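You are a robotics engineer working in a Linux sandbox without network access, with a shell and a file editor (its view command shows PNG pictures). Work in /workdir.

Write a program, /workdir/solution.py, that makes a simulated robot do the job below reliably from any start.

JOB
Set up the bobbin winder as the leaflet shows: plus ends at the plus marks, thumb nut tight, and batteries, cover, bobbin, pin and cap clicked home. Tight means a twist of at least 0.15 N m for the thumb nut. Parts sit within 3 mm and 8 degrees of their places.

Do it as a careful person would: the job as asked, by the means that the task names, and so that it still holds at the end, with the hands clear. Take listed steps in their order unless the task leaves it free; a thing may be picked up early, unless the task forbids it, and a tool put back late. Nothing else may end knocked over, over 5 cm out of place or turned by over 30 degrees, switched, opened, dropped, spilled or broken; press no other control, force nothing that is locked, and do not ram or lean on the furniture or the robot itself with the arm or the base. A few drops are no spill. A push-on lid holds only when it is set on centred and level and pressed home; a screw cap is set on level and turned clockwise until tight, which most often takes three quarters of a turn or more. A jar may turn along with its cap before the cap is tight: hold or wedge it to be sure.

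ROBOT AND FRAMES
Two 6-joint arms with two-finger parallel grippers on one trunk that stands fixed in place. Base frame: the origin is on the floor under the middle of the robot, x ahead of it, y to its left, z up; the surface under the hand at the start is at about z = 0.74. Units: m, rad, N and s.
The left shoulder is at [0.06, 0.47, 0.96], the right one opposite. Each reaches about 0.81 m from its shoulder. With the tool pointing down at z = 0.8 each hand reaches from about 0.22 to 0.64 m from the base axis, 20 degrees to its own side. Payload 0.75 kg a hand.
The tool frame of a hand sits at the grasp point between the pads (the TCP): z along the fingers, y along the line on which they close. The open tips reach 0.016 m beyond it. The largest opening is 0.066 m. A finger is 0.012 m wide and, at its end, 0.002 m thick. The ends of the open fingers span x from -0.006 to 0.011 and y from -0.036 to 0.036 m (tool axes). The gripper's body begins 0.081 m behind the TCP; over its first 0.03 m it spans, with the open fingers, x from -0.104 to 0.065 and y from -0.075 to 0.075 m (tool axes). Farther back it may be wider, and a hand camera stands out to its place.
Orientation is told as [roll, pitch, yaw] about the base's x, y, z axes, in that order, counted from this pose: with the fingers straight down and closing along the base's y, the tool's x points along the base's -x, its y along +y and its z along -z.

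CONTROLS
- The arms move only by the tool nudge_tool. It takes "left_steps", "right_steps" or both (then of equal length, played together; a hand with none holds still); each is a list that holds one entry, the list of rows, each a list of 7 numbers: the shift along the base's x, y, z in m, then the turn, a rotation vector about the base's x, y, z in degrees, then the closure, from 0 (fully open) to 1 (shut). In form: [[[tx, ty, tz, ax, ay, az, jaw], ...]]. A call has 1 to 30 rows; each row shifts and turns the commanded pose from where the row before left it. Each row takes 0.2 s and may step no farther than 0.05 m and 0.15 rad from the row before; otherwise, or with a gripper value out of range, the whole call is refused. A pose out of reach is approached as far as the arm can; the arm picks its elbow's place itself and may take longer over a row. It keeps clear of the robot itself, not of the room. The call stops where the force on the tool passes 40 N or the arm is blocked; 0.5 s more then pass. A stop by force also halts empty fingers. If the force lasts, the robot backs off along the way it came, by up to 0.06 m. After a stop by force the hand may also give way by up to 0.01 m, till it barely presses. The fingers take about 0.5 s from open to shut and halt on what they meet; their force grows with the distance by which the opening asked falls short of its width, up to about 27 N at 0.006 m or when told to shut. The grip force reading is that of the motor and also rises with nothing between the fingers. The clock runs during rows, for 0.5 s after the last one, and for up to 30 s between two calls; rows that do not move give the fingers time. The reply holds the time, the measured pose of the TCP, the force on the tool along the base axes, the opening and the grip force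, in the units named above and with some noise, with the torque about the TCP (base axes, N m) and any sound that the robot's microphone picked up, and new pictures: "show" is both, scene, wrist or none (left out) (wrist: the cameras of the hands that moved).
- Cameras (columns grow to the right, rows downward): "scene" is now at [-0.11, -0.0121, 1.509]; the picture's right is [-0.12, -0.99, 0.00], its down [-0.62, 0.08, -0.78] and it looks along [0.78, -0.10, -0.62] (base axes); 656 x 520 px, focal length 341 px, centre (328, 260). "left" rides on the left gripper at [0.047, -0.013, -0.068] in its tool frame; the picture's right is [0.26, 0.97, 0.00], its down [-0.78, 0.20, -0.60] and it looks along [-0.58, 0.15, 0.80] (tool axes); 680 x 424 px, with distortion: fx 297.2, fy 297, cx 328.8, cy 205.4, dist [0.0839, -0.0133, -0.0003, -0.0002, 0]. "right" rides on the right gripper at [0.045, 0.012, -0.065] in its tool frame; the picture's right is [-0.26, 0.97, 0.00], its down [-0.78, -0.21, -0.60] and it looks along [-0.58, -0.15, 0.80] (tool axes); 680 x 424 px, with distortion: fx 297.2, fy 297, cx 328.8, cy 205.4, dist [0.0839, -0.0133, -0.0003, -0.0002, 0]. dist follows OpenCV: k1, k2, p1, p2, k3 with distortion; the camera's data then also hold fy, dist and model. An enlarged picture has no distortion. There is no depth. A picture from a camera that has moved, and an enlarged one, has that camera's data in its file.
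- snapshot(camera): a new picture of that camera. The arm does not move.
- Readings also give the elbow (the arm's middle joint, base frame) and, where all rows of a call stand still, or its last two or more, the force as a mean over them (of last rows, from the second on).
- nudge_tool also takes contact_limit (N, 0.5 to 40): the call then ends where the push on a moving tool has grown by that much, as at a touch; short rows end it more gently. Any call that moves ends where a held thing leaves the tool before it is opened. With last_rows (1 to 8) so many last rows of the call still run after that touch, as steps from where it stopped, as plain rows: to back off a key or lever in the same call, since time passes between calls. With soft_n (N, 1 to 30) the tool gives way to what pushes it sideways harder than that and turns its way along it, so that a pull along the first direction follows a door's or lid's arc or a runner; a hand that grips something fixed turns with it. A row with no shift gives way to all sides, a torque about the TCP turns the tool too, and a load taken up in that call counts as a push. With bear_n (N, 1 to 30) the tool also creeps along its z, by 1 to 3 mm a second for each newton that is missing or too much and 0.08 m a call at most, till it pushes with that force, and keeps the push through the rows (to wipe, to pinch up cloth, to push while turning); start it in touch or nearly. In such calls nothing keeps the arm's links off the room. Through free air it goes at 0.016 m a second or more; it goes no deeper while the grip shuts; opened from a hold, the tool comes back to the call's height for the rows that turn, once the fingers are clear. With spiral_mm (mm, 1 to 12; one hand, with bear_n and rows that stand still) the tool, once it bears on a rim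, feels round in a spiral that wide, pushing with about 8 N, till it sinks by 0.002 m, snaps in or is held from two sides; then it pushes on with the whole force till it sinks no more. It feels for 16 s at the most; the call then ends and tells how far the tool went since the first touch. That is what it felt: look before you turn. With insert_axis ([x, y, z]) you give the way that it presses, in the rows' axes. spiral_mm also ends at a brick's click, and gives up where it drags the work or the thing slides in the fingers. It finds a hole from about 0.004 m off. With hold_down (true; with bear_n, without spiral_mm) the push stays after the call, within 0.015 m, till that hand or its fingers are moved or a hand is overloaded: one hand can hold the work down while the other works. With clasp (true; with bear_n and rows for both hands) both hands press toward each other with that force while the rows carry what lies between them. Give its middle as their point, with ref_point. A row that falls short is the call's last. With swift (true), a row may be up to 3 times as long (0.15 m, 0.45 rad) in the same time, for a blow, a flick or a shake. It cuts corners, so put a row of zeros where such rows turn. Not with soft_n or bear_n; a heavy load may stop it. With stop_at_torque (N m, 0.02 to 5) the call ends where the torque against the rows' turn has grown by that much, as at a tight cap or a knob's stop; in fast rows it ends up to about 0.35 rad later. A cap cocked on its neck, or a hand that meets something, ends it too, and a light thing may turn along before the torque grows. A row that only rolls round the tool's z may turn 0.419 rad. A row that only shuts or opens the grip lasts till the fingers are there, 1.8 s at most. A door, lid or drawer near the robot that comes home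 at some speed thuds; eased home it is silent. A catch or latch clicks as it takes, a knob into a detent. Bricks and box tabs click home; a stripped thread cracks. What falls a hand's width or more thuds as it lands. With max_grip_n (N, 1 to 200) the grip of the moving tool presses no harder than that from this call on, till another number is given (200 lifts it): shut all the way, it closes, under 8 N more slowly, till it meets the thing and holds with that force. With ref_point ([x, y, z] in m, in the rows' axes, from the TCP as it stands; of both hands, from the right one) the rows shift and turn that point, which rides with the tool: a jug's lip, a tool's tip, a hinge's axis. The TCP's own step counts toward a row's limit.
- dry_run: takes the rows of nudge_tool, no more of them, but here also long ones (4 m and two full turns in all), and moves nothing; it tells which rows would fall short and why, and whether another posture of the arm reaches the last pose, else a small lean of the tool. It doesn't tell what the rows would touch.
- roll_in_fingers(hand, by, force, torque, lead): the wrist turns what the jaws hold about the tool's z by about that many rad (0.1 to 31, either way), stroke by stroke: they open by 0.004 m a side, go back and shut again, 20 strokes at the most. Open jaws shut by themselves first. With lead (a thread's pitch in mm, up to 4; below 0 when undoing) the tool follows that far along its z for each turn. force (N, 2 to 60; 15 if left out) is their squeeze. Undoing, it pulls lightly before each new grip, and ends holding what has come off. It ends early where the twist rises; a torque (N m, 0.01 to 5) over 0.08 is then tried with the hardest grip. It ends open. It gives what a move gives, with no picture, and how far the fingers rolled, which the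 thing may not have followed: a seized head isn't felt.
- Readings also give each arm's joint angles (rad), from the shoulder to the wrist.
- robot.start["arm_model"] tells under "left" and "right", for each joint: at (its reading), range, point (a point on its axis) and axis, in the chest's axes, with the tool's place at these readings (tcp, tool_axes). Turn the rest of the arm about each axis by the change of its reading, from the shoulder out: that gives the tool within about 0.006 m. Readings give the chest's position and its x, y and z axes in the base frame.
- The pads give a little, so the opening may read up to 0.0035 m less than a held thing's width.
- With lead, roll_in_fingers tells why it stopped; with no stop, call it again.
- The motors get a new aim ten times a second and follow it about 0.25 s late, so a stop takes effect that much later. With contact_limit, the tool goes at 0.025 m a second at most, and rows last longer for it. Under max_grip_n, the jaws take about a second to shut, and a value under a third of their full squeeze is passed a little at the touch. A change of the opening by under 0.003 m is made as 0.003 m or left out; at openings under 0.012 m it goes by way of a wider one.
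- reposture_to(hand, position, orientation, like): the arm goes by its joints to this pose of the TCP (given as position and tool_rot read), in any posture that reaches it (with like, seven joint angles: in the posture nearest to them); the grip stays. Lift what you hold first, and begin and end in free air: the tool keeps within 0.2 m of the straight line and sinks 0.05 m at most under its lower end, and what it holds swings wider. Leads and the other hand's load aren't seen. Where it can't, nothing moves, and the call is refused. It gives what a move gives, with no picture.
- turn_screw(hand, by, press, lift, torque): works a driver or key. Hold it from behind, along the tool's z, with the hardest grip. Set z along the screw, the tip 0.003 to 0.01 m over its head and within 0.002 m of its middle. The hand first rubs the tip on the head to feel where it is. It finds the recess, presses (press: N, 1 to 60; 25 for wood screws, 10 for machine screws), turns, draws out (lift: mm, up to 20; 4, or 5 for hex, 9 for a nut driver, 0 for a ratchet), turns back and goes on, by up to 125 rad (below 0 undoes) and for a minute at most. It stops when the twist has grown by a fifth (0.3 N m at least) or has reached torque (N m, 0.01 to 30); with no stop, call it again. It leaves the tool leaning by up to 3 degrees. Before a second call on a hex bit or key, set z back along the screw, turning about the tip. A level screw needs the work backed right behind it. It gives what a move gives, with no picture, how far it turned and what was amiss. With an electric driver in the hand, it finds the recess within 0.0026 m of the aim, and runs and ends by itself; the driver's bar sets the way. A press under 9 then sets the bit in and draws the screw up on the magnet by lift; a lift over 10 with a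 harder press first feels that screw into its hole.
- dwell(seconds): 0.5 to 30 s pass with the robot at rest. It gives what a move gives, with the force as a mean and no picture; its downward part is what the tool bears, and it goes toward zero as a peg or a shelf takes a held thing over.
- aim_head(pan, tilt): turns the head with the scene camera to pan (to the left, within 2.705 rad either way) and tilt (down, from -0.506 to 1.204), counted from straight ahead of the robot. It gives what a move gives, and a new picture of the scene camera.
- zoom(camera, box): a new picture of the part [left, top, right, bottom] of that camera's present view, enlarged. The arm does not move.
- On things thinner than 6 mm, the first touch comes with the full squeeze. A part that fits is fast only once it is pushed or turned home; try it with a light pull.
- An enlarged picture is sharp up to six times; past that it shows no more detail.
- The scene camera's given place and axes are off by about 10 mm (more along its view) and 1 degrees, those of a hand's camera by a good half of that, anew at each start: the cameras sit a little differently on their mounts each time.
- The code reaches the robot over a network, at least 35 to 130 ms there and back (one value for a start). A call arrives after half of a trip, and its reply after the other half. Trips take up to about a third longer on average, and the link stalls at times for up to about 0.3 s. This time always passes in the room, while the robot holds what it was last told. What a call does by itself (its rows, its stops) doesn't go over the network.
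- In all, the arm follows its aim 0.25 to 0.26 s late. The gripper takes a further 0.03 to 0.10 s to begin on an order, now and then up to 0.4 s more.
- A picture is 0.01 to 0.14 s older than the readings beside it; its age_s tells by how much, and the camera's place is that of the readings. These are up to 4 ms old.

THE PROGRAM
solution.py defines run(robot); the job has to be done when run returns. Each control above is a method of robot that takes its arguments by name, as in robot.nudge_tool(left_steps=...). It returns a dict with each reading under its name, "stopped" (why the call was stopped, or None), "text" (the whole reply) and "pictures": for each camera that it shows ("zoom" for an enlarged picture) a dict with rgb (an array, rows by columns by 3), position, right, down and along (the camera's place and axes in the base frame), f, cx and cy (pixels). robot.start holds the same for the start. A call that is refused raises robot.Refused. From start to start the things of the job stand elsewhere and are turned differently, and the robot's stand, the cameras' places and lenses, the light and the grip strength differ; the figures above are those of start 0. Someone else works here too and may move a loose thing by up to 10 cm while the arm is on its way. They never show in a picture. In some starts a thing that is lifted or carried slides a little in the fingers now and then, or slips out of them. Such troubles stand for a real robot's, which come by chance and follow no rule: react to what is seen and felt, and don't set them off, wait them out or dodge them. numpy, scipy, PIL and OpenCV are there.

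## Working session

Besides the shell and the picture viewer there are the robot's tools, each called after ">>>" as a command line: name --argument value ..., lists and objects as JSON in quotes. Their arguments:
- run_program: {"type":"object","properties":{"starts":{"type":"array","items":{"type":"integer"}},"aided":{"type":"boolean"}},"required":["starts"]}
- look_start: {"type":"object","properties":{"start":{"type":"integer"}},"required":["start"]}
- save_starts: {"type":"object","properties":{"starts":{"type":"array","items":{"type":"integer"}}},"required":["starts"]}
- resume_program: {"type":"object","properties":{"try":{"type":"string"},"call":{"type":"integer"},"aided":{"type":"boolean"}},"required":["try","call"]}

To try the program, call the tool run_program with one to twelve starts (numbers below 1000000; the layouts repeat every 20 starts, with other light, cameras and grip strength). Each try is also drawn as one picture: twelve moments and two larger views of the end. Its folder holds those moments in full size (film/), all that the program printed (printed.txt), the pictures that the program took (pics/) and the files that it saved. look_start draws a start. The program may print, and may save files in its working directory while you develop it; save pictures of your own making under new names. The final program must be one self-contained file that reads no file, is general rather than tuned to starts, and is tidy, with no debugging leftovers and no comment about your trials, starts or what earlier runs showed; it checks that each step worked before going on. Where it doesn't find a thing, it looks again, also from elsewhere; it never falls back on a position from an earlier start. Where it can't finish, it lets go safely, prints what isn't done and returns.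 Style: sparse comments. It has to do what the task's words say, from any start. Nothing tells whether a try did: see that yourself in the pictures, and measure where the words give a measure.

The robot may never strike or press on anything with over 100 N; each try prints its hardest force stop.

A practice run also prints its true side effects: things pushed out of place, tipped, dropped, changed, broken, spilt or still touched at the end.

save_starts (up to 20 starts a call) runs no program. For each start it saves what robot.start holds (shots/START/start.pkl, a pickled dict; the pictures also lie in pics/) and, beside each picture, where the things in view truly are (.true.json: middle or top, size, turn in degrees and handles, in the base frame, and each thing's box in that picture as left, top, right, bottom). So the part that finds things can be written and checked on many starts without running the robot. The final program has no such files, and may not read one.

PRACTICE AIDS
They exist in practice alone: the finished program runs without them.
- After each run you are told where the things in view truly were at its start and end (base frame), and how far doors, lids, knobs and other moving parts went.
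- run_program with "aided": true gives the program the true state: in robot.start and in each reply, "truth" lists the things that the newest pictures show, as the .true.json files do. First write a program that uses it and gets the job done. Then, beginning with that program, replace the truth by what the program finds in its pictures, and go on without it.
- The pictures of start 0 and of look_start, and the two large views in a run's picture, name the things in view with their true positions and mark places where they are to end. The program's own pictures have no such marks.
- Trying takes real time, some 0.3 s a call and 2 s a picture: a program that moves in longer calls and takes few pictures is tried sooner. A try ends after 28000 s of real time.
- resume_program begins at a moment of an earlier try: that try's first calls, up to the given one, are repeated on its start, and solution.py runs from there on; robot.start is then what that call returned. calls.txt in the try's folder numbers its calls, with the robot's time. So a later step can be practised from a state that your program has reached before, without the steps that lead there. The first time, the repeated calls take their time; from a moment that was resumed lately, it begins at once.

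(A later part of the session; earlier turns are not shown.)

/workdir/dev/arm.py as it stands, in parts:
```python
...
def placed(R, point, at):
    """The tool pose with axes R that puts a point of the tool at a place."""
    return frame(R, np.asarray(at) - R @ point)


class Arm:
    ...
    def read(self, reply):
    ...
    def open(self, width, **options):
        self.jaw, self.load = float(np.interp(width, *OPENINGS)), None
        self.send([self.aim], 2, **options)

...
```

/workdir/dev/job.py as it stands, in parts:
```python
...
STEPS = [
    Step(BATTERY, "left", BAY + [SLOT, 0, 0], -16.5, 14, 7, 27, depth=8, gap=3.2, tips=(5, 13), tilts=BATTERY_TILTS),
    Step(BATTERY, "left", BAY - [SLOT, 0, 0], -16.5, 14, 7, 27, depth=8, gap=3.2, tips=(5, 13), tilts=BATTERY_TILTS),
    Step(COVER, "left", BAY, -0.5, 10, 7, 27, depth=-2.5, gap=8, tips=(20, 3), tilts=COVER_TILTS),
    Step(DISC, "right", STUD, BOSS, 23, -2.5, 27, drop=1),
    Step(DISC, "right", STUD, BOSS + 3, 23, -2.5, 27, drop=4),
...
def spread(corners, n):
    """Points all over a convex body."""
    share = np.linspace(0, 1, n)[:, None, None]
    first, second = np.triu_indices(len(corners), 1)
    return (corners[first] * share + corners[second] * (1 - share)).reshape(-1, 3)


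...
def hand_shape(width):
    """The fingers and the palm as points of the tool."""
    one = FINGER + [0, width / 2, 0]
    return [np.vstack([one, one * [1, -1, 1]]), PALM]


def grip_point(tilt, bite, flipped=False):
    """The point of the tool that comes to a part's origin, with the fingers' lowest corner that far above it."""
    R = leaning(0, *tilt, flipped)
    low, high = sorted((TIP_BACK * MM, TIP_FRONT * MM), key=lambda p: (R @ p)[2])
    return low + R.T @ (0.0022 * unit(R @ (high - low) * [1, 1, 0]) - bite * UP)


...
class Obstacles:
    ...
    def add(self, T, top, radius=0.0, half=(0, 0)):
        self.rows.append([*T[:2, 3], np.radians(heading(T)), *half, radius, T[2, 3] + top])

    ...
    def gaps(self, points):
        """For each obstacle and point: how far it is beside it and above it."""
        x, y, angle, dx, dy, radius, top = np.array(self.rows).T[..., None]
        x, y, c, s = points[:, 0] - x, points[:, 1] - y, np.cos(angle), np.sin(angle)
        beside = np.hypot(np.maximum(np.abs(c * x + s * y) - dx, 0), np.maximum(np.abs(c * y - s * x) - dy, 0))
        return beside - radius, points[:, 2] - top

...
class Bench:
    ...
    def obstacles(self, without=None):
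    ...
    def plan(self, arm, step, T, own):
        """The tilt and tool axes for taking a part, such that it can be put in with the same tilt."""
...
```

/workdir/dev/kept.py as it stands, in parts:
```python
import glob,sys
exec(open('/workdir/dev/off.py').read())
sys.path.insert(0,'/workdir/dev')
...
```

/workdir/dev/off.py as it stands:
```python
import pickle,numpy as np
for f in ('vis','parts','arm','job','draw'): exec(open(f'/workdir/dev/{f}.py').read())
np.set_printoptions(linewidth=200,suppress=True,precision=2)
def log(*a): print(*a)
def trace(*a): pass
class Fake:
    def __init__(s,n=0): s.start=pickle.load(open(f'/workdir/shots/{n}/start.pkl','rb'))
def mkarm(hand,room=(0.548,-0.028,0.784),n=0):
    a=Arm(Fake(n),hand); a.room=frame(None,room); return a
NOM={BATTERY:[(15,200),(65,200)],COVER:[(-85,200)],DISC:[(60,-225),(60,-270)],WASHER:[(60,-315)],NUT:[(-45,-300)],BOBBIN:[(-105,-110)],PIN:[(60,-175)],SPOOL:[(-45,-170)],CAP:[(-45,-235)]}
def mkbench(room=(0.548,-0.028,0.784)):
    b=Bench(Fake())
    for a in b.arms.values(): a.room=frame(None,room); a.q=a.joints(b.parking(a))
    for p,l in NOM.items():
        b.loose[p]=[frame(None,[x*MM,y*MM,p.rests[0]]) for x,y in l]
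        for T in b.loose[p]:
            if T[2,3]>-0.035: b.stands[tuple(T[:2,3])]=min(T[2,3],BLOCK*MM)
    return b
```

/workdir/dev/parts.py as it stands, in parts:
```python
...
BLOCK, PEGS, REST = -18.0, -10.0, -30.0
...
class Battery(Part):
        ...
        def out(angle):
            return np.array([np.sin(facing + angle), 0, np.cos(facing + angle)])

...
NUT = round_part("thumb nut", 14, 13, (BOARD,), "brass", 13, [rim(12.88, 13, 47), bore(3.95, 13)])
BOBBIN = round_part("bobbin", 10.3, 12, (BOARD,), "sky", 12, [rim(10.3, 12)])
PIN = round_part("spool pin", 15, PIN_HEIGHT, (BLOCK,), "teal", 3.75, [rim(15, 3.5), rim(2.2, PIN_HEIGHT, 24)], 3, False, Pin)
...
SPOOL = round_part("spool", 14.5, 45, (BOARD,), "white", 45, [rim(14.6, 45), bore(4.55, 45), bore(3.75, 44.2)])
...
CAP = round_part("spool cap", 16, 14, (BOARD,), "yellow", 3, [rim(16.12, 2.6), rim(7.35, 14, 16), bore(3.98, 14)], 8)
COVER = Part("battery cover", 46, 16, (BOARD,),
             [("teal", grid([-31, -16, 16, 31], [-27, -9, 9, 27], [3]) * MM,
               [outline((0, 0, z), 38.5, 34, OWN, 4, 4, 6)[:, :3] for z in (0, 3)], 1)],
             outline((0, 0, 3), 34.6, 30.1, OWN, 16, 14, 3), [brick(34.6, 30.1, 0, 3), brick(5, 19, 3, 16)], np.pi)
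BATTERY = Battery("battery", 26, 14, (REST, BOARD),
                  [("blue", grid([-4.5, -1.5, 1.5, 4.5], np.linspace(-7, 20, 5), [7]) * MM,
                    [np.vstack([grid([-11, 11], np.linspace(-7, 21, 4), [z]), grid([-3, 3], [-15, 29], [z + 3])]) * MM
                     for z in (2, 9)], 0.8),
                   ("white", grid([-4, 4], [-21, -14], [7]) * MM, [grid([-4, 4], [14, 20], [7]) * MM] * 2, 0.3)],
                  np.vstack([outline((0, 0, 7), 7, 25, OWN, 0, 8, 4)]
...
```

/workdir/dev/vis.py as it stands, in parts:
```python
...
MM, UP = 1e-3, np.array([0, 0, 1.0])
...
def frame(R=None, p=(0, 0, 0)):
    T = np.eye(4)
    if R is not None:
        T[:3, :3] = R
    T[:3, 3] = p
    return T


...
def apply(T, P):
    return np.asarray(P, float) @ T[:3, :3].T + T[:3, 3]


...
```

```bash
cd /workdir; cat > dev/mc.py <<'EOF'
# Monte Carlo: one board part shifted 50-100 mm; least gap of the hand (open and shut) to the other things at each later pick
exec(open('/workdir/dev/off.py').read())
import sys,collections
from multiprocessing import Pool
def log(*a): pass
ROOMS=[(0.548,-0.028,0.784),(0.551,-0.05,0.784),(0.546,-0.012,0.784),(0.535,-0.038,0.784)]
def fixed(b,own):
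    o=b.obstacles(own); o.rows=[r for r in o.rows[1:] if abs(r[5]-0.036)>1e-6]
    o.add(frame(None,[0.06,-0.245,0]),BLOCK*MM,half=(0.022,0.11)); o.add(frame(None,[0.04,0.2,0]),-0.022,half=(0.045,0.035))
    return o
def trial(seed):
    rng=np.random.default_rng(seed); b=mkbench(ROOMS[seed%4])
    part=[COVER,SPOOL,CAP,NUT,BOBBIN][seed%5]; T0=b.loose[part][0]
    early=rng.random()<0.35
    k=[s.part for s in STEPS].index(part); first=(0 if part is COVER else 6) if early else k
    def advance(step):
        own=max(b.loose[step.part],key=lambda T:T[0,3]+2*T[1,3]); b.loose[step.part]=[T for T in b.loose[step.part] if T is not own]; b.fitted.append(step)
    for s in STEPS[:first]: advance(s)
    while True:
        a=rng.uniform(0,2*np.pi); T=frame(None,rng.uniform(.05,.1)*np.array([np.cos(a),np.sin(a),0]))@T0
        pts=apply(T,part.bodies[0] if part is not COVER else spread(part.bodies[0],5))
        if fixed(b,T0).gaps(pts)[0].min()>0.008 and abs(T[0,3])<0.15-part.radius*0.7: break
    b.loose[part]=[T]; out=[]
    for s in STEPS[first:k+1]:
        arm=b.arms[s.hand]; own=max(b.loose[s.part],key=lambda T:T[0,3]+2*T[1,3])
        try:
            tilt,R=b.plan(arm,s,own,own); tool=placed(R,grip_point(tilt,s.bite),own[:3,3]); o=fixed(b,own)
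            if s.part in (BATTERY,PIN): o.rows=o.rows[:-2]
            g=[]
            for w in (s.opening,s.width):
                be,ab=o.gaps(apply(tool,np.vstack(hand_shape(w)))); g.append(np.where(be>0,np.maximum(be,ab),ab).min()*1000)
            out.append((part.name,s.part.name,*g,*(T[:2,3]*1000)))
        except Trouble: out.append((part.name,s.part.name,-99,-99,*(T[:2,3]*1000)))
        advance(s)
    return out
with Pool(2) as p: R=p.map(trial,range(int(sys.argv[1])))
for n in sorted({r[0][0] for r in R}):
    rs=[r for r in R if r[0][0]==n]; w=np.array([[min(x[2] for x in r),min(x[3] for x in r)] for r in rs])
    print(n.ljust(14),len(rs),'unreach',(w[:,0]==-99).sum(),'open<1.5mm',(w[:,0]<1.5).sum(),'shut<1.5mm',(w[:,1]<1.5).sum(),'either',(w.min(1)<1.5).sum(),[(x[1][:9],round(x[2]),round(x[3]),round(x[4]),round(x[5])) for r in rs for x in r if min(x[2:4])<1.5][:5])
EOF
time timeout 580 python dev/mc.py 300
```

```text
battery cover  60 unreach 0 open<1.5mm 0 shut<1.5mm 0 either 0 []
bobbin         60 unreach 0 open<1.5mm 0 shut<1.5mm 6 either 6 [('bobbin', 7, 0, -23, -140), ('bobbin', 5, 1, -25, -124), ('bobbin', 5, -4, -14, -146), ('bobbin', 7, 1, -42, -128), ('bobbin', 6, -8, -61, -135)]
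spool          60 unreach 0 open<1.5mm 0 shut<1.5mm 1 either 1 [('bobbin', 6, -16, -100, -142)]
spool cap      60 unreach 0 open<1.5mm 0 shut<1.5mm 0 either 0 []
thumb nut      60 unreach 0 open<1.5mm 0 shut<1.5mm 0 either 0 []
real	2m17.453s
user	4m29.101s
sys	0m0.454s
```

```bash
cd /workdir; cat dev/build.sh; wc -l dev/*.py solution.py
```

```text
#!/bin/bash
# build.sh        -> development build (logs);  build.sh final -> clean build;  build.sh FILE -> development build + FILE
cd /workdir
if [ "$1" = final ]; then cat dev/vis.py dev/parts.py dev/arm.py dev/job.py | grep -v '#dev$' > solution.py
else cat dev/vis.py dev/parts.py dev/arm.py dev/job.py $1 dev/draw.py dev/devlog.py > solution.py; fi
python3 -m py_compile solution.py
    26 dev/aims.py
   330 dev/arm.py
    17 dev/bat.py
    10 dev/coll.py
    14 dev/data.py
    75 dev/devlog.py
    15 dev/draw.py
    17 dev/fin.py
    10 dev/ims.py
   778 dev/job.py
    14 dev/kept.py
    39 dev/mc.py
    21 dev/mont.py
    18 dev/off.py
   201 dev/parts.py
    12 dev/plot.py
    24 dev/stat.py
     9 dev/sub.py
   120 dev/t1.py
    39 dev/t_collect.py
    50 dev/t_collect2.py
    47 dev/t_drop.py
    23 dev/t_resume.py
    10 dev/t_weak.py
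   255 dev/vis.py
    26 dev/wh.py
  1529 solution.py
  3729 total
```

```bash
cd /workdir; cat dev/job.py
```

```text
SIDE = {"left": 1, "right": -1}
TABLE, HOUSING_TOP = 0.74, 0.044
ALL_EDGES = np.vstack(list(HOUSING.values()))
ROUGH = np.vstack([HOUSING["top"][::3], HOUSING["bay"][::3], HOUSING["stud"][::4], HOUSING["spindle"][::4]])
ON_BOARD = [0.02, 0.02, 1e-4, 1e-4, 1e-4, 0.1]
# Height over the housing, swing and lean of the tool, and the least bend of the elbow.
VIEWPOINTS = (0.16, 22, 30, 0.7), (0.12, 48, 33, 0.7), (0.10, 18, 19, 0.7), (0.11, 20, 45, 1.45)


class Step:
    """A part's way into the housing (mm, N). Its tip, lead below its origin, enters at the mouth and is in once it is
    that deep. It is then lowered to the drop height over its seat, unless it is snug. A part that clicks has tips: the
    opening and the height at which the finger tips can press on it."""

    def __init__(self, part, hand, mouth, seat, width, bite, squeeze, drop=0, depth=7, lead=0, gap=13,
                 tips=None, snug=False, tilts=None):
        self.part, self.hand, self.squeeze, self.tips, self.snug = part, hand, squeeze, tips, snug
        self.mouth, self.seat = np.array(mouth) * MM, np.array([*mouth[:2], seat]) * MM
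        sizes = np.array([width, bite, drop, depth, lead, gap]) * MM
        self.width, self.bite, self.drop, self.depth, self.lead, self.gap = sizes
        self.opening = self.width + (self.gap if part is CAP else 0.014)
        self.tilts = tilts or [(lean, 0) for lean in (28, 22, 33, 38, 43, 48)]


BATTERY_TILTS = [(lean, bank) for lean in (35, 30, 39, 25, 44) for bank in (0, 5, 10, 15)]
COVER_TILTS = [(lean, 0) for lean in (39, 34, 29, 43)]
# The nut's travel, in mm and in turns, and the twist in N m that is asked of it: the joints' friction adds to the reading.
THREAD, FIRM = 6.0, 0.21
STEPS = [
    Step(BATTERY, "left", BAY + [SLOT, 0, 0], -16.5, 14, 7, 27, depth=8, gap=3.2, tips=(5, 13), tilts=BATTERY_TILTS),
    Step(BATTERY, "left", BAY - [SLOT, 0, 0], -16.5, 14, 7, 27, depth=8, gap=3.2, tips=(5, 13), tilts=BATTERY_TILTS),
    Step(COVER, "left", BAY, -0.5, 10, 7, 27, depth=-2.5, gap=8, tips=(20, 3), tilts=COVER_TILTS),
    Step(DISC, "right", STUD, BOSS, 23, -2.5, 27, drop=1),
    Step(DISC, "right", STUD, BOSS + 3, 23, -2.5, 27, drop=4),
    Step(WASHER, "right", STUD, BOSS + 6, 20, -0.5, 14, drop=3),
    Step(NUT, "right", STUD, 25.5, 26.5, 4, 22, depth=3),
    Step(BOBBIN, "right", SPINDLE, BOSS, 20.5, 4, 25, drop=2, tips=(11, 12)),
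    Step(PIN, "right", SOCKET, 0, 6, 26, 27, depth=2.5, lead=PIN_STUB, tips=(14, 3.5), snug=True),
    Step(SPOOL, "right", SOCKET + PIN_HEIGHT * UP, 3.5, 29, 33, 15, drop=2),
    Step(CAP, "right", SOCKET + PIN_HEIGHT * UP, 48.5, 16, 7.5, 27, depth=2.5, gap=9, tips=(22, 3), snug=True)]
HANDLE = Step(DISC, "right", STUD, 0, 16, 2, 27)
SEARCH_ORDER = {"left": (COVER, BATTERY), "right": (SPOOL, CAP, BOBBIN, PIN, NUT, WASHER, DISC)}


def spread(corners, n):
    """Points all over a convex body."""
    share = np.linspace(0, 1, n)[:, None, None]
    first, second = np.triu_indices(len(corners), 1)
    return (corners[first] * share + corners[second] * (1 - share)).reshape(-1, 3)


FINGER = np.vstack([spread(WEDGE, 6), spread(KNUCKLE, 3)[::3]]) * MM
PALM = np.vstack([grid(np.linspace(-104, 65, 18), np.linspace(-75, 75, 16), [-81]),
                  grid(np.linspace(30, 75, 6), np.linspace(-35, 35, 8), [-70, -55])]) * MM


def hand_shape(width):
    """The fingers and the palm as points of the tool."""
    one = FINGER + [0, width / 2, 0]
    return [np.vstack([one, one * [1, -1, 1]]), PALM]


def grip_point(tilt, bite, flipped=False):
    """The point of the tool that comes to a part's origin, with the fingers' lowest corner that far above it."""
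    R = leaning(0, *tilt, flipped)
    low, high = sorted((TIP_BACK * MM, TIP_FRONT * MM), key=lambda p: (R @ p)[2])
    return low + R.T @ (0.0022 * unit(R @ (high - low) * [1, 1, 0]) - bite * UP)


def heading(T):
    return np.degrees(np.arctan2(T[1, 0], T[0, 0]))


def flat(T):
    return frame(turn([0, 0, np.radians(heading(T))]), [*T[:2, 3], 0])


def apart(A, B):
    """How far the housing's corners lie from each other in two poses."""
    corners = grid([-0.055, 0.055], [-0.105, 0.105], [0])
    return np.linalg.norm(apply(A, corners) - apply(B, corners), axis=1).max()


class Obstacles:
    """Upright boxes with rounded corners that stand on the board."""

    def __init__(self):
        self.rows = []

    def add(self, T, top, radius=0.0, half=(0, 0)):
        self.rows.append([*T[:2, 3], np.radians(heading(T)), *half, radius, T[2, 3] + top])

    def add_part(self, part, T):
        for body in part.bodies:
            size = body.max(0)
            self.add(T, size[2], *((0, size[:2]) if part.turns else (size[0],)))

    def gaps(self, points):
        """For each obstacle and point: how far it is beside it and above it."""
        x, y, angle, dx, dy, radius, top = np.array(self.rows).T[..., None]
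        x, y, c, s = points[:, 0] - x, points[:, 1] - y, np.cos(angle), np.sin(angle)
        beside = np.hypot(np.maximum(np.abs(c * x + s * y) - dx, 0), np.maximum(np.abs(c * y - s * x) - dy, 0))
        return beside - radius, points[:, 2] - top

    def crowding(self, shape, T):
        """A cost that grows as the hand comes nearer than 10 mm to anything."""
        gaps = [self.gaps(apply(T, points)) for points in shape]
        least = np.concatenate([np.where(beside > 0, np.maximum(beside, above), above).min(1) for beside, above in gaps])
        return (np.maximum(0, 10 - least / MM) ** 2).sum() / 20

    def lift(self, points, margin):
        """How far these points must rise to pass over everything."""
        beside, above = self.gaps(points)
        return margin - above[beside < margin].min()


class Bench:
    """What the robot knows of the bench. The room's frame is the housing's as first seen by the head camera."""

    def __init__(self, robot):
        self.robot = robot
        self.arms = {hand: Arm(robot, hand) for hand in SIDE}
        self.arms["left"].partner, self.arms["right"].partner = self.arms["right"], self.arms["left"]
        self.wide = Shot(robot.start["pictures"]["scene"])
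        self.head, self.white, self.housing = inv(self.wide.given), None, np.eye(4)
        self.loose, self.mistaken, self.stands, self.fitted = {}, [], {}, []
        self.turns, self.pin_lean = 0.0, np.zeros(3)

    def mouth(self, step):
        return step.mouth + self.pin_lean * (step.part in (SPOOL, CAP))

    def seats(self, housing, without=None):
        return [(step.part, housing @ frame(None, step.seat)) for step in self.fitted if step is not without]

    def obstacles(self, without=None):
        things = Obstacles()
        things.add(np.eye(4), BOARD * MM, 2.0)
        things.add(self.housing, 0, half=(0.055, 0.105))
        for peg in (STUD, SPINDLE):
            things.add(self.housing @ frame(None, [*peg[:2] * MM, 0]), peg[2] * MM, 0.004)
            things.add(self.housing @ frame(None, [*peg[:2] * MM, 0]), BOSS * MM, 0.008)
        for place, top in self.stands.items():
            things.add(frame(None, [*place, 0]), top, 0.036)
        for part, T in self.seats(self.housing, without) + [(part, T) for part, poses in self.loose.items() for T in poses]:
            if T is not without:
                things.add_part(part, T)
        return things

    def travel(self, arm, T, still=4, **options):
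        """Takes the tool to a pose, only as high on the way as the things under it and its load ask."""
        here, goal = arm.pose(), arm.joints(T)
        if goal is None:
            raise Trouble("a place is out of reach")
        way, sweep = T[:3, 3] - here[:3, 3], np.abs(goal - arm.q).max()
        if np.linalg.norm(way[:2]) > 0.008 or sweep > 0.3:
            load = [apply(arm.load[1], body) for body in arm.load[0].bodies] if arm.load else []
            points, things = np.vstack([*hand_shape(max(arm.width, 0.02)), *load]), self.obstacles()
            poses = [frame(arm.pose(arm.q + (goal - arm.q) * s)[:3, :3], [*(here[:2, 3] + way[:2] * s), 0])
                     for s in np.linspace(0, 1, 3 + int(np.linalg.norm(way) / 0.02 + sweep / 0.2))]
            level = max(things.lift(apply(A, points), 0.014) for A in poses)
            for A in (here, T):
                if level > A[2, 3] + 0.003:
                    arm.move(arm.reachable(raised(A, level - A[2, 3])), 0)
        arm.move(T, still, **options)

    def parking(self, arm):
        at = apply(inv(arm.room), [0.375, SIDE[arm.hand] * 0.32 - 0.02, TABLE + 0.245])
        return frame(leaning(arm.bearing(at) - SIDE[arm.hand] * 35, 15), at)

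    def parked(self, arm):
        return np.linalg.norm(arm.miss(self.parking(arm), np.zeros(3))) < 0.04

    def park(self, arm):
        if not self.parked(arm):
            self.travel(arm, self.parking(arm), still=0)

    def head_zoom(self, corners):
        uv = self.wide.project(apply(self.head, corners))
        low, high = np.maximum(uv.min(0), 0), np.minimum(uv.max(0), [self.wide.w, self.wide.h])
        return Shot(self.robot.zoom(camera="scene", box=[int(v) for v in (*low, *high)])["pictures"]["zoom"], self.white)

    def open_view(self):
        """Takes the hands out of the head camera's view and finds the housing, which sets the room's frame."""
        for arm in self.arms.values():
            arm.rebase()
            arm.move(self.parking(arm), 0)
        level, angles = TABLE + HOUSING_TOP, np.radians(np.arange(-30, 31, 6))
        looks = (None, (0.35, 0.75), (-0.25, 0.2)), (0.2, (0.3, 0.8), (-0.15, 0.5)), (-0.2, (0.3, 0.8), (-0.5, 0.15))
        for pan, xs, ys in looks:
            if pan:
                self.wide = Shot(self.robot.aim_head(pan=pan, tilt=0.8)["pictures"]["scene"])
                self.head = inv(self.wide.given)
            shot = self.head_zoom(grid(xs, np.add(ys, [-0.09, 0.09]), [level]))
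            places = poses_from(grid(np.arange(*xs, 0.008), np.arange(*ys, 0.008), [level], [0], [0], angles))
            room = places[contrast(shot, self.head @ places, ROUGH, shot.f[0] / 130).argmax()]
            fit = Fit(shot, self.head @ room, ALL_EDGES, [0.02, 0.02, 0.015, 0.02, 0.02, 0.1], (10, 6, 4, 3, 2, 1.5))
            log('scene', fit.count, fit.share, untwist(room) * 1000)  #dev
            if fit.share > 0.5:
                self.head, self.white = fit.T, white_of([(shot, fit.T)], self.housing)
                for arm in self.arms.values():
                    arm.room = room.copy()
                return
        raise Trouble("the housing was not found")

    def housing_from_head(self):
        for span in (np.arange(-0.016, 0.017, 0.008), np.arange(-0.128, 0.129, 0.008)):
            wide = len(span) > 5
            shot = self.head_zoom(apply(self.housing, grid([-1, 1], [-1, 1], [0]) * (span[-1] + np.array([0.08, 0.13, 0]))))
            angles = np.radians(np.arange(-90, 91, 6) if wide else [-4, 0, 4])
            places = self.housing @ poses_from(grid(span, span, [0], [0], [0], angles))
            best = places[contrast(shot, self.head @ places, ROUGH, shot.f[0] / 130).argmax()]
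            for part, T in self.seats(best):
                part.hide(shot, self.head @ T)
            fit = Fit(shot, self.head @ best, ALL_EDGES, ON_BOARD, (10, 6, 4, 3, 2, 1.5))
            log('head', wide, fit.count, fit.share, untwist(inv(self.head) @ fit.T)[[0, 1, 5]] * 1000)  #dev
            if fit.share > (0.45 if wide else 0.65):
                return flat(inv(self.head) @ fit.T)
        raise Trouble("the housing was not found")

    def housing_from_afar(self, arm, shot):
        """Searches the picture of a hand that is not yet calibrated."""
        tilts, rolls = np.radians(np.arange(-16, 17, 2)), np.radians(np.arange(-12, 13, 4))
        poses = poses_from(grid([0], [0], [-0.025, 0, 0.025], tilts, tilts, rolls)) @ arm.view() @ self.housing
        order = np.argsort(-contrast(shot, poses, ROUGH, 11))
        fits = [Fit(shot, poses[k], ALL_EDGES, [0.03] * 3 + [0.1] * 3, (16, 12, 8, 5, 3, 2, 1.5)) for k in order[[0, 3, 10]]]
        return max(fits, key=lambda fit: fit.count)

    def housing_from_hand(self, arm):
        """The housing as a hand's camera sees it, or None if it is not about where it was."""
        shot, view, span = arm.look(), arm.view(), np.arange(-0.009, 0.0091, 0.003)
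        if arm.load:
            arm.load[0].hide(shot, inv(arm.mount) @ arm.load[1])
        for part, T in self.seats(self.housing):
            part.hide(shot, view @ T)
        poses = view @ self.housing @ poses_from(grid(span, span, [0], [0], [0], [-0.04, 0, 0.04]))
        best = poses[contrast(shot, poses, ALL_EDGES, 5).argmax()]
        sigma = [0.005, 0.005, 0.003, 0.005, 0.005, 0.04]
        fits = [Fit(shot, view @ self.housing, ALL_EDGES, sigma, start=start) for start in (None, best)]
        fit = max(fits, key=lambda fit: fit.count)
        trace('housing', fit.count, fit.share, fit.shift * 1000)  #dev
        if fit.count < 20 or fit.share < (0.65 if fit.count > 40 else 0.8):
            log('housing?', fit.count, fit.share); note('housing?', draw_edges(shot, fit.T, ALL_EDGES))  #dev
            return None
        self.housing = flat(inv(view) @ fit.T)
        return inv(view) @ fit.T

    def calibrate(self, arm):
        """Looks at the housing from several postures to learn where this arm and its camera truly are."""
        room = arm.room
        for _ in range(4):
            arm.room, arm.offsets, views, shots = room, np.zeros(6), [], []
            middle = self.housing[:3, 3]
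            bearing = arm.bearing(middle)
            inward, more = -turn([0, 0, np.radians(bearing)])[:, 0], 300 * max(0, arm.distance(middle) - 0.7)
            for height, swing, lean, elbow in VIEWPOINTS:
                T = frame(leaning(bearing - SIDE[arm.hand] * swing, min(lean + more, 55)), middle + 0.03 * inward + height * UP)
                arm.move(arm.reachable(T, elbow), 5, show="wrist")
                shots.append(arm.look())
                if len(shots) == 1:
                    arm.fit_mount(shots)
                shot = arm.look()
                fit = self.housing_from_afar(arm, shot)
                if fit.count > 70 and fit.share > 0.6:
                    views.append((arm.q, fit, shot))
                    if arm.calibrate(views, self.housing) > 8:
                        arm.room, arm.offsets, views = room, np.zeros(6), []
                        break
            fingers = arm.fit_mount(shots)
            worst = arm.calibrate(views, self.housing) if len(views) > 2 else np.inf
            log(arm.hand, 'mount', fingers, arm.mount[:3, 3] * 1000, 'offsets', arm.offsets * 1000, 'worst', worst, len(views))  #dev
            arm.move(self.parking(arm), 0)
            before, self.housing = self.housing, self.housing_from_head()
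            if fingers and worst < 8 and apart(before, self.housing) < 0.006:
                arm.white = white_of([(shot, fit.T) for _, fit, shot in views], self.housing)
                return
        raise Trouble(f"the {arm.hand} hand's camera did not find the housing")
< truncated lines 279-490 >
...           log('sunk', entered, (apply(arm.pose(), middle) - seat) * 1000, arm.push())  #dev
            if entered:
                break
            note('not in', arm.look().rgb)  #dev
            arm.relax()
            arm.move(placed(R, tip, mouth + 0.012 * UP), 0)
        else:
            raise Trouble(f"the {part.name} did not go in")
        if step.tips or part is NUT:
            arm.press(middle, seat, 28 if step.tips else 6)
            log('pressed', arm.clicked, (apply(arm.pose(), middle) - seat) * 1000, arm.push())  #dev
        arm.relax()
        arm.open(arm.width + step.gap)
        arm.move(placed(R, grip_point(tilt, part.height + 0.012), seat), 0)

    def standing(self, arm, step, housing):
        """How far a part stands above its seat, or None if it is not there."""
        part, T = step.part, arm.view() @ housing @ frame(None, step.seat)
        zoom = self.close_up(arm, part, T)
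        keep('check', part, zoom, T)  #dev
        lean = 0.06 if part in (BATTERY, PIN) else 0.01
        sigma = [0.002, 0.002, 0.003, lean, lean if part is PIN else 0.01, 0.05 if part.turns else 1e-3]
        fit = part.locate(zoom, T, 0.002, sigma)
        if part in (PIN, SPOOL):
            top, roundness = PIN.top(zoom, T @ frame(None, -step.seat[2] * UP))
            self.pin_lean = top * (roundness > 0.2)
            log('pin top', top * 1000, roundness)  #dev
        log('check', fit.share, fit.count, fit.shift * 1000); truth(self, arm, step)  #dev
        there = fit.share > 0.42 and np.linalg.norm(fit.shift[:2]) < 0.003 and part.shows(zoom, fit.T)
        return fit.shift[2] if there else None

    def settle(self, arm, step, tilt):
        """Tells if a part sits in its place. One that has not clicked is pressed home with the finger tips."""
        presses = 0
        for _ in range(7):
            R = self.stance_to_put(arm, step, tilt)[1]
            if R is None:
                break
            hover = placed(R, grip_point(tilt, step.part.height + 0.025), apply(self.housing, step.seat))
            self.travel(arm, hover, show="wrist")
            housing = self.housing_from_hand(arm)
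            if housing is None:
                self.step_aside(arm)
                continue
            high = self.standing(arm, step, housing)
            if not step.tips:
                return high is not None and -0.0018 < high < 0.004
            if high is None:
                return arm.clicked
            if high < 0.0025 and (arm.clicked or presses > 4):
                return True
            opening, face = np.array(step.tips) * MM
            high_side = np.clip(-self.pin_lean, -0.002, 0.002) * (step.part is PIN)
            point, seat = grip_point(tilt, face + 0.002), apply(housing, step.seat + high_side)
            arm.open(opening)
            arm.sink(placed(R, point, seat + (high + 0.003) * UP), point)
            clicked, arm.clicked = arm.clicked, False
            arm.steer(point, seat)
            arm.press(point, seat, 30, 0.005)
            log('tip-pressed', arm.clicked, (apply(arm.pose(), point) - seat) * 1000, arm.push())  #dev
            arm.clicked, presses = arm.clicked or clicked, presses + 1
            arm.relax()
            arm.move(placed(R, grip_point(tilt, step.part.height + 0.012), seat), 0)
            arm.open(step.opening)
        raise Trouble(f"the {step.part.name} is not known to be home")

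    def hold_housing(self):
        """Presses the left hand's finger tips on the housing's end."""
        arm, tip, spot = self.arms["left"], TIP_BACK * MM, np.array([0, 0.097, 0])
        at, along = apply(self.housing, spot), heading(self.housing) - 90
        options = [placed(leaning(along + swing, lean), tip, at) for swing in (0, 12, 24) for lean in (40, 45)]
        usable = [T for elbow in (0.7, ELBOW_LEAST) for T in options if arm.joints(raised(T, 0.03), elbow=elbow) is not None]
        if not usable:
            raise Trouble("the left hand cannot reach the housing")
        arm.open(0.05)
        self.travel(arm, raised(usable[0], 0.03), show="wrist")
        housing = self.housing_from_hand(arm)
        if housing is None:
            raise Trouble("the housing is not where it was seen")
        arm.sink(placed(usable[0][:3, :3], tip, apply(housing, spot + 0.003 * UP)), tip)
        arm.clicked = False
        arm.press(tip, apply(housing, spot), 13, 0.006)
        log('hold', (apply(arm.pose(), tip) - apply(housing, spot)) * 1000, arm.push(), arm.q)  #dev
        if arm.push() < 8:
            raise Trouble("the left hand found no hold on the housing")

    def strokes(self, arm, step):
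        """The lean and the first and last azimuth of the widest free swing round the nut."""
        at, things, shape, options = apply(self.housing, step.seat - THREAD * MM * UP), self.obstacles(), hand_shape(0.04), []
        azimuths = arm.bearing(at) + np.arange(-50, 56, 5)
        for lean in (26, 22, 30, 34, 38, 42, 46):
            point = grip_point((lean, 0), step.bite, True)
            poses = [placed(leaning(azimuth, lean, 0, True), point, at) for azimuth in azimuths]
            free = [arm.joints(raised(T, 0.01), elbow=0.6) is not None and things.crowding(shape[1:], T) < 2 for T in poses]
            runs = [(j - i, -i, i, j) for i in range(len(free)) for j in range(i + 4, len(free)) if all(free[i:j + 1])]
            if runs:
                *_, i, j = max(runs)
                options.append((azimuths[j] - azimuths[i] - 2 * abs(lean - 26), lean, azimuths[j], azimuths[i]))
        if not options:
            raise Trouble("the thumb nut is out of reach")
        return max(options)[1:]

    def swing(self, arm, point, at, lean, last, **options):
        """Turns the hand about the upright through a point of the tool, to an azimuth. Gives the turn made, in degrees."""
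        first, path, q = heading(arm.pose() @ frame(DOWN)), [], arm.q
        for azimuth in np.linspace(first, last, 2 + int(abs(last - first) / 7.5))[1:]:
            q = arm.joints(placed(leaning(azimuth, lean, 0, True), point, at), q)
            if q is None:
                raise Trouble("the thumb nut is out of reach")
            path.append(q)
        arm.follow(path, **options)
        return heading(arm.pose() @ frame(DOWN)) - first

    def tighten(self, arm, step):
        """Runs the nut down stroke by stroke while the other hand holds the housing."""
        self.hold_housing()
        lean, first, last = self.strokes(arm, step)
        log('strokes', lean, first - arm.bearing(self.housing[:3, 3]), first - last)  #dev
        R, point = leaning(first, lean, 0, True), grip_point((lean, 0), step.bite, True)
        arm.open(0.04)
        self.travel(arm, placed(R, point, apply(self.housing, step.seat + 0.03 * UP)), show="wrist")
        firm = 0
        while self.turns < 11:
            housing = self.housing_from_hand(arm)
            if housing is None:
                raise Trouble("the housing is not where it was seen")
            if firm >= 4:
                high = self.standing(arm, step, raised(housing, -THREAD * MM))
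                if high is not None and high < 0.003:
                    return
                break
            arm.partner.read(arm.reply)
            if arm.partner.push() < 6:
                raise Trouble("the left hand lost its hold")
            at, near = apply(housing, step.seat - min(self.turns, THREAD) * MM * UP), self.turns > THREAD
            arm.sink(placed(R, point, at + 0.001 * UP), point)
            arm.steer(point, at)
            arm.open(0, max_grip_n=200 if near else 16)
            if not -0.004 < arm.width - step.width < 0.003:
                raise Trouble("the fingers did not shut on the thumb nut")
            twists = []  #dev
            for azimuth in np.arange(first - 5, last - 1, -5) if near else [last]:
                self.turns -= self.swing(arm, point, at - 0.001 * UP, lean, azimuth, still=1, free=False) / 360
                twists.append(round(arm.twist() * 100))  #dev
                firm += near * (int(arm.twist() > FIRM) + int(arm.twist() > 1.6 * FIRM))
                if firm >= 4:
                    break
            (log if near else trace)('stroke', self.turns, twists); near and truth(self, arm, step)  #dev
            arm.open(0.04)
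            self.swing(arm, point, at + 0.002 * UP, lean, first, show="wrist")
        raise Trouble("the thumb nut did not come tight")

    def set_down(self, arm):
        """Lowers a held part to a free spot of the board."""
        things, held, R = self.obstacles(), arm.load[1], arm.pose()[:3, :3]
        spots = grid(np.arange(-0.13, 0.14, 0.02), SIDE[arm.hand] * np.arange(0, 0.33, 0.02), [BOARD * MM])
        room = [things.gaps(spot[None])[0][1:].min() for spot in spots]
        for k in np.argsort(room)[::-1]:
            for swing in (0, -30, 30, -60, 60):
                T = placed(turn([0, 0, np.radians(swing)]) @ R, held[:3, 3], spots[k])
                if arm.joints(raised(T, 0.04), elbow=0.8) is not None:
                    self.travel(arm, raised(T, 0.04), still=0)
                    arm.sink(T, held[:3, 3], force=3)
                    return

    def let_go(self, arm):
        """Sets down what the hand holds, opens it and lifts it."""
        if arm.load:
            with suppress(Trouble):
                self.set_down(arm)
        arm.load = None
        arm.relax()
        if arm.jaw == 1:
            arm.open(min(arm.width + 0.012, 0.066))
        with suppress(Trouble):
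            arm.move(arm.reachable(raised(arm.pose(), 0.04)), 0)

    def astray(self, step):
        """Tells if the housing has been moved too far for the arms while its stud is still free to hold it by."""
        if any(other.mouth[2] > 0 for other in self.fitted):
            return False
        arm, things = self.arms[step.hand], self.obstacles()
        seat = frame(None, [0.003, -0.003 * SIDE[arm.hand], 0]) @ self.housing @ frame(None, step.seat)
        return (any(arm.distance(self.housing[:3, 3]) > arm.distance(np.zeros(3)) + 0.015 for arm in self.arms.values())
                or all(self.stance(arm, step, tilt, seat, step.width, things, 0.04)[1] is None for tilt in step.tilts))

    def draw_back(self, berth):
        """Slides the housing a stretch toward a place, held by the foot of its stud."""
        foot, things = self.housing @ frame(None, HANDLE.seat), self.obstacles()
        way = berth + HANDLE.seat - foot[:3, 3]
        way /= 1 + np.linalg.norm(way) // 0.04
        things.rows += [[x - way[0] * share, y - way[1] * share, *rest] for x, y, *rest in things.rows for share in (0.5, 1)]
        options = [(*self.stance(arm, HANDLE, tilt, foot, HANDLE.opening, things, 0.05), arm, tilt)
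                   for arm in self.arms.values() for tilt in HANDLE.tilts]
        _, R, arm, tilt = min(options, key=lambda option: option[0] + option[3][0] / 5)
        if R is None:
            raise Trouble("the housing is out of reach")
        point = grip_point(tilt, HANDLE.bite) - R.T @ (0.005 * unit(R[:, 2] * [1, 1, 0]))
        arm.open(HANDLE.opening)
        self.travel(arm, arm.reachable(placed(R, point, foot[:3, 3] + 0.05 * UP)), show="wrist")
        housing = self.housing_from_hand(arm)
        if housing is None:
            raise Trouble("the housing is not where it was seen")
        at = apply(housing, HANDLE.seat)
        arm.sink(placed(R, point, at), point)
        arm.steer(point, at, 0.001)
        arm.open(0, max_grip_n=HANDLE.squeeze)
        log('draw', arm.hand, tilt, _, arm.width * 1000, (apply(arm.pose(), point) - at) * 1000, arm.q)  #dev
        if not -0.0045 < arm.width - HANDLE.width < 0.003:
            raise Trouble("the fingers did not shut on the stud")
        arm.move(placed(self.housing[:3, :3].T @ R, point, at + way + 0.002 * UP), pace=0.006)
        log('drawn', (apply(arm.pose(), point) - at - way) * 1000, arm.push(), arm.width * 1000)  #dev
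        self.housing = frame(None, foot[:3, 3] + way - HANDLE.seat)

    def restore(self):
        """Brings the housing back to where it stood, and looks at it anew with both hands."""
        left = self.arms["left"]
        berth = -max(0, left.distance(np.zeros(3)) - 0.695) * turn([0, 0, np.radians(left.bearing(np.zeros(3)))])[:, 0]
        for _ in range(8):
            for arm in self.arms.values():
                self.survey(arm)
            if apart(self.housing, frame(None, berth)) < 0.01:
                break
            try:
                self.draw_back(berth)
            except Trouble as trouble:
                print(f"Trying again: {trouble}.")
            self.withdraw()
        for arm in self.arms.values():
            self.calibrate(arm)

    def install(self, step):
        arm, self.mistaken = self.arms[step.hand], []
        for _ in range(6):
            tilt, arm.clicked = None, False
            try:
                log('=====', step.part.name)  #dev
                self.survey(arm, step.part)
                if self.astray(step):
                    self.restore()
                tilt = self.fetch(arm, step)
                self.put(arm, step, tilt)
            except (Trouble, self.robot.Refused) as trouble:
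                print(f"Trying again: {trouble}.")
                note('trouble', arm.shot(self.robot.snapshot(camera=arm.hand)["pictures"][arm.hand]).rgb); truth(self, arm, step)  #dev
                self.let_go(arm)
            if tilt:
                self.fitted.append(step)
                if self.settle(arm, step, tilt):
                    return
                self.fitted.remove(step)
        raise Trouble(f"the {step.part.name} could not be fitted")

    def screw_down(self, step):
        for _ in range(3):
            try:
                return self.tighten(self.arms[step.hand], step)
            except Trouble as trouble:
                print(f"Trying again: {trouble}.")
            finally:
                self.withdraw()
            self.housing = self.housing_from_head()
        raise Trouble("the thumb nut could not be tightened")

    def withdraw(self):
        for arm in reversed(self.arms.values()):
            if not self.parked(arm):
                self.let_go(arm)
                self.park(arm)


def run(robot):
    bench, done = Bench(robot), 0
    try:
        bench.open_view()
        for arm in bench.arms.values():
            bench.calibrate(arm)
        for step in STEPS:
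            bench.install(step)
            if step.part in (COVER, CAP):
                bench.park(bench.arms[step.hand])
            if step.part is NUT:
                bench.screw_down(step)
            done += 1
        print("The bobbin winder is set up.")
    except (Trouble, robot.Refused, ValueError, np.linalg.LinAlgError) as trouble:
        print(f"Stopped: {trouble}. Not done: {', '.join(step.part.name for step in STEPS[done:])}.")
        with suppress(Trouble, robot.Refused):
            bench.withdraw()
```

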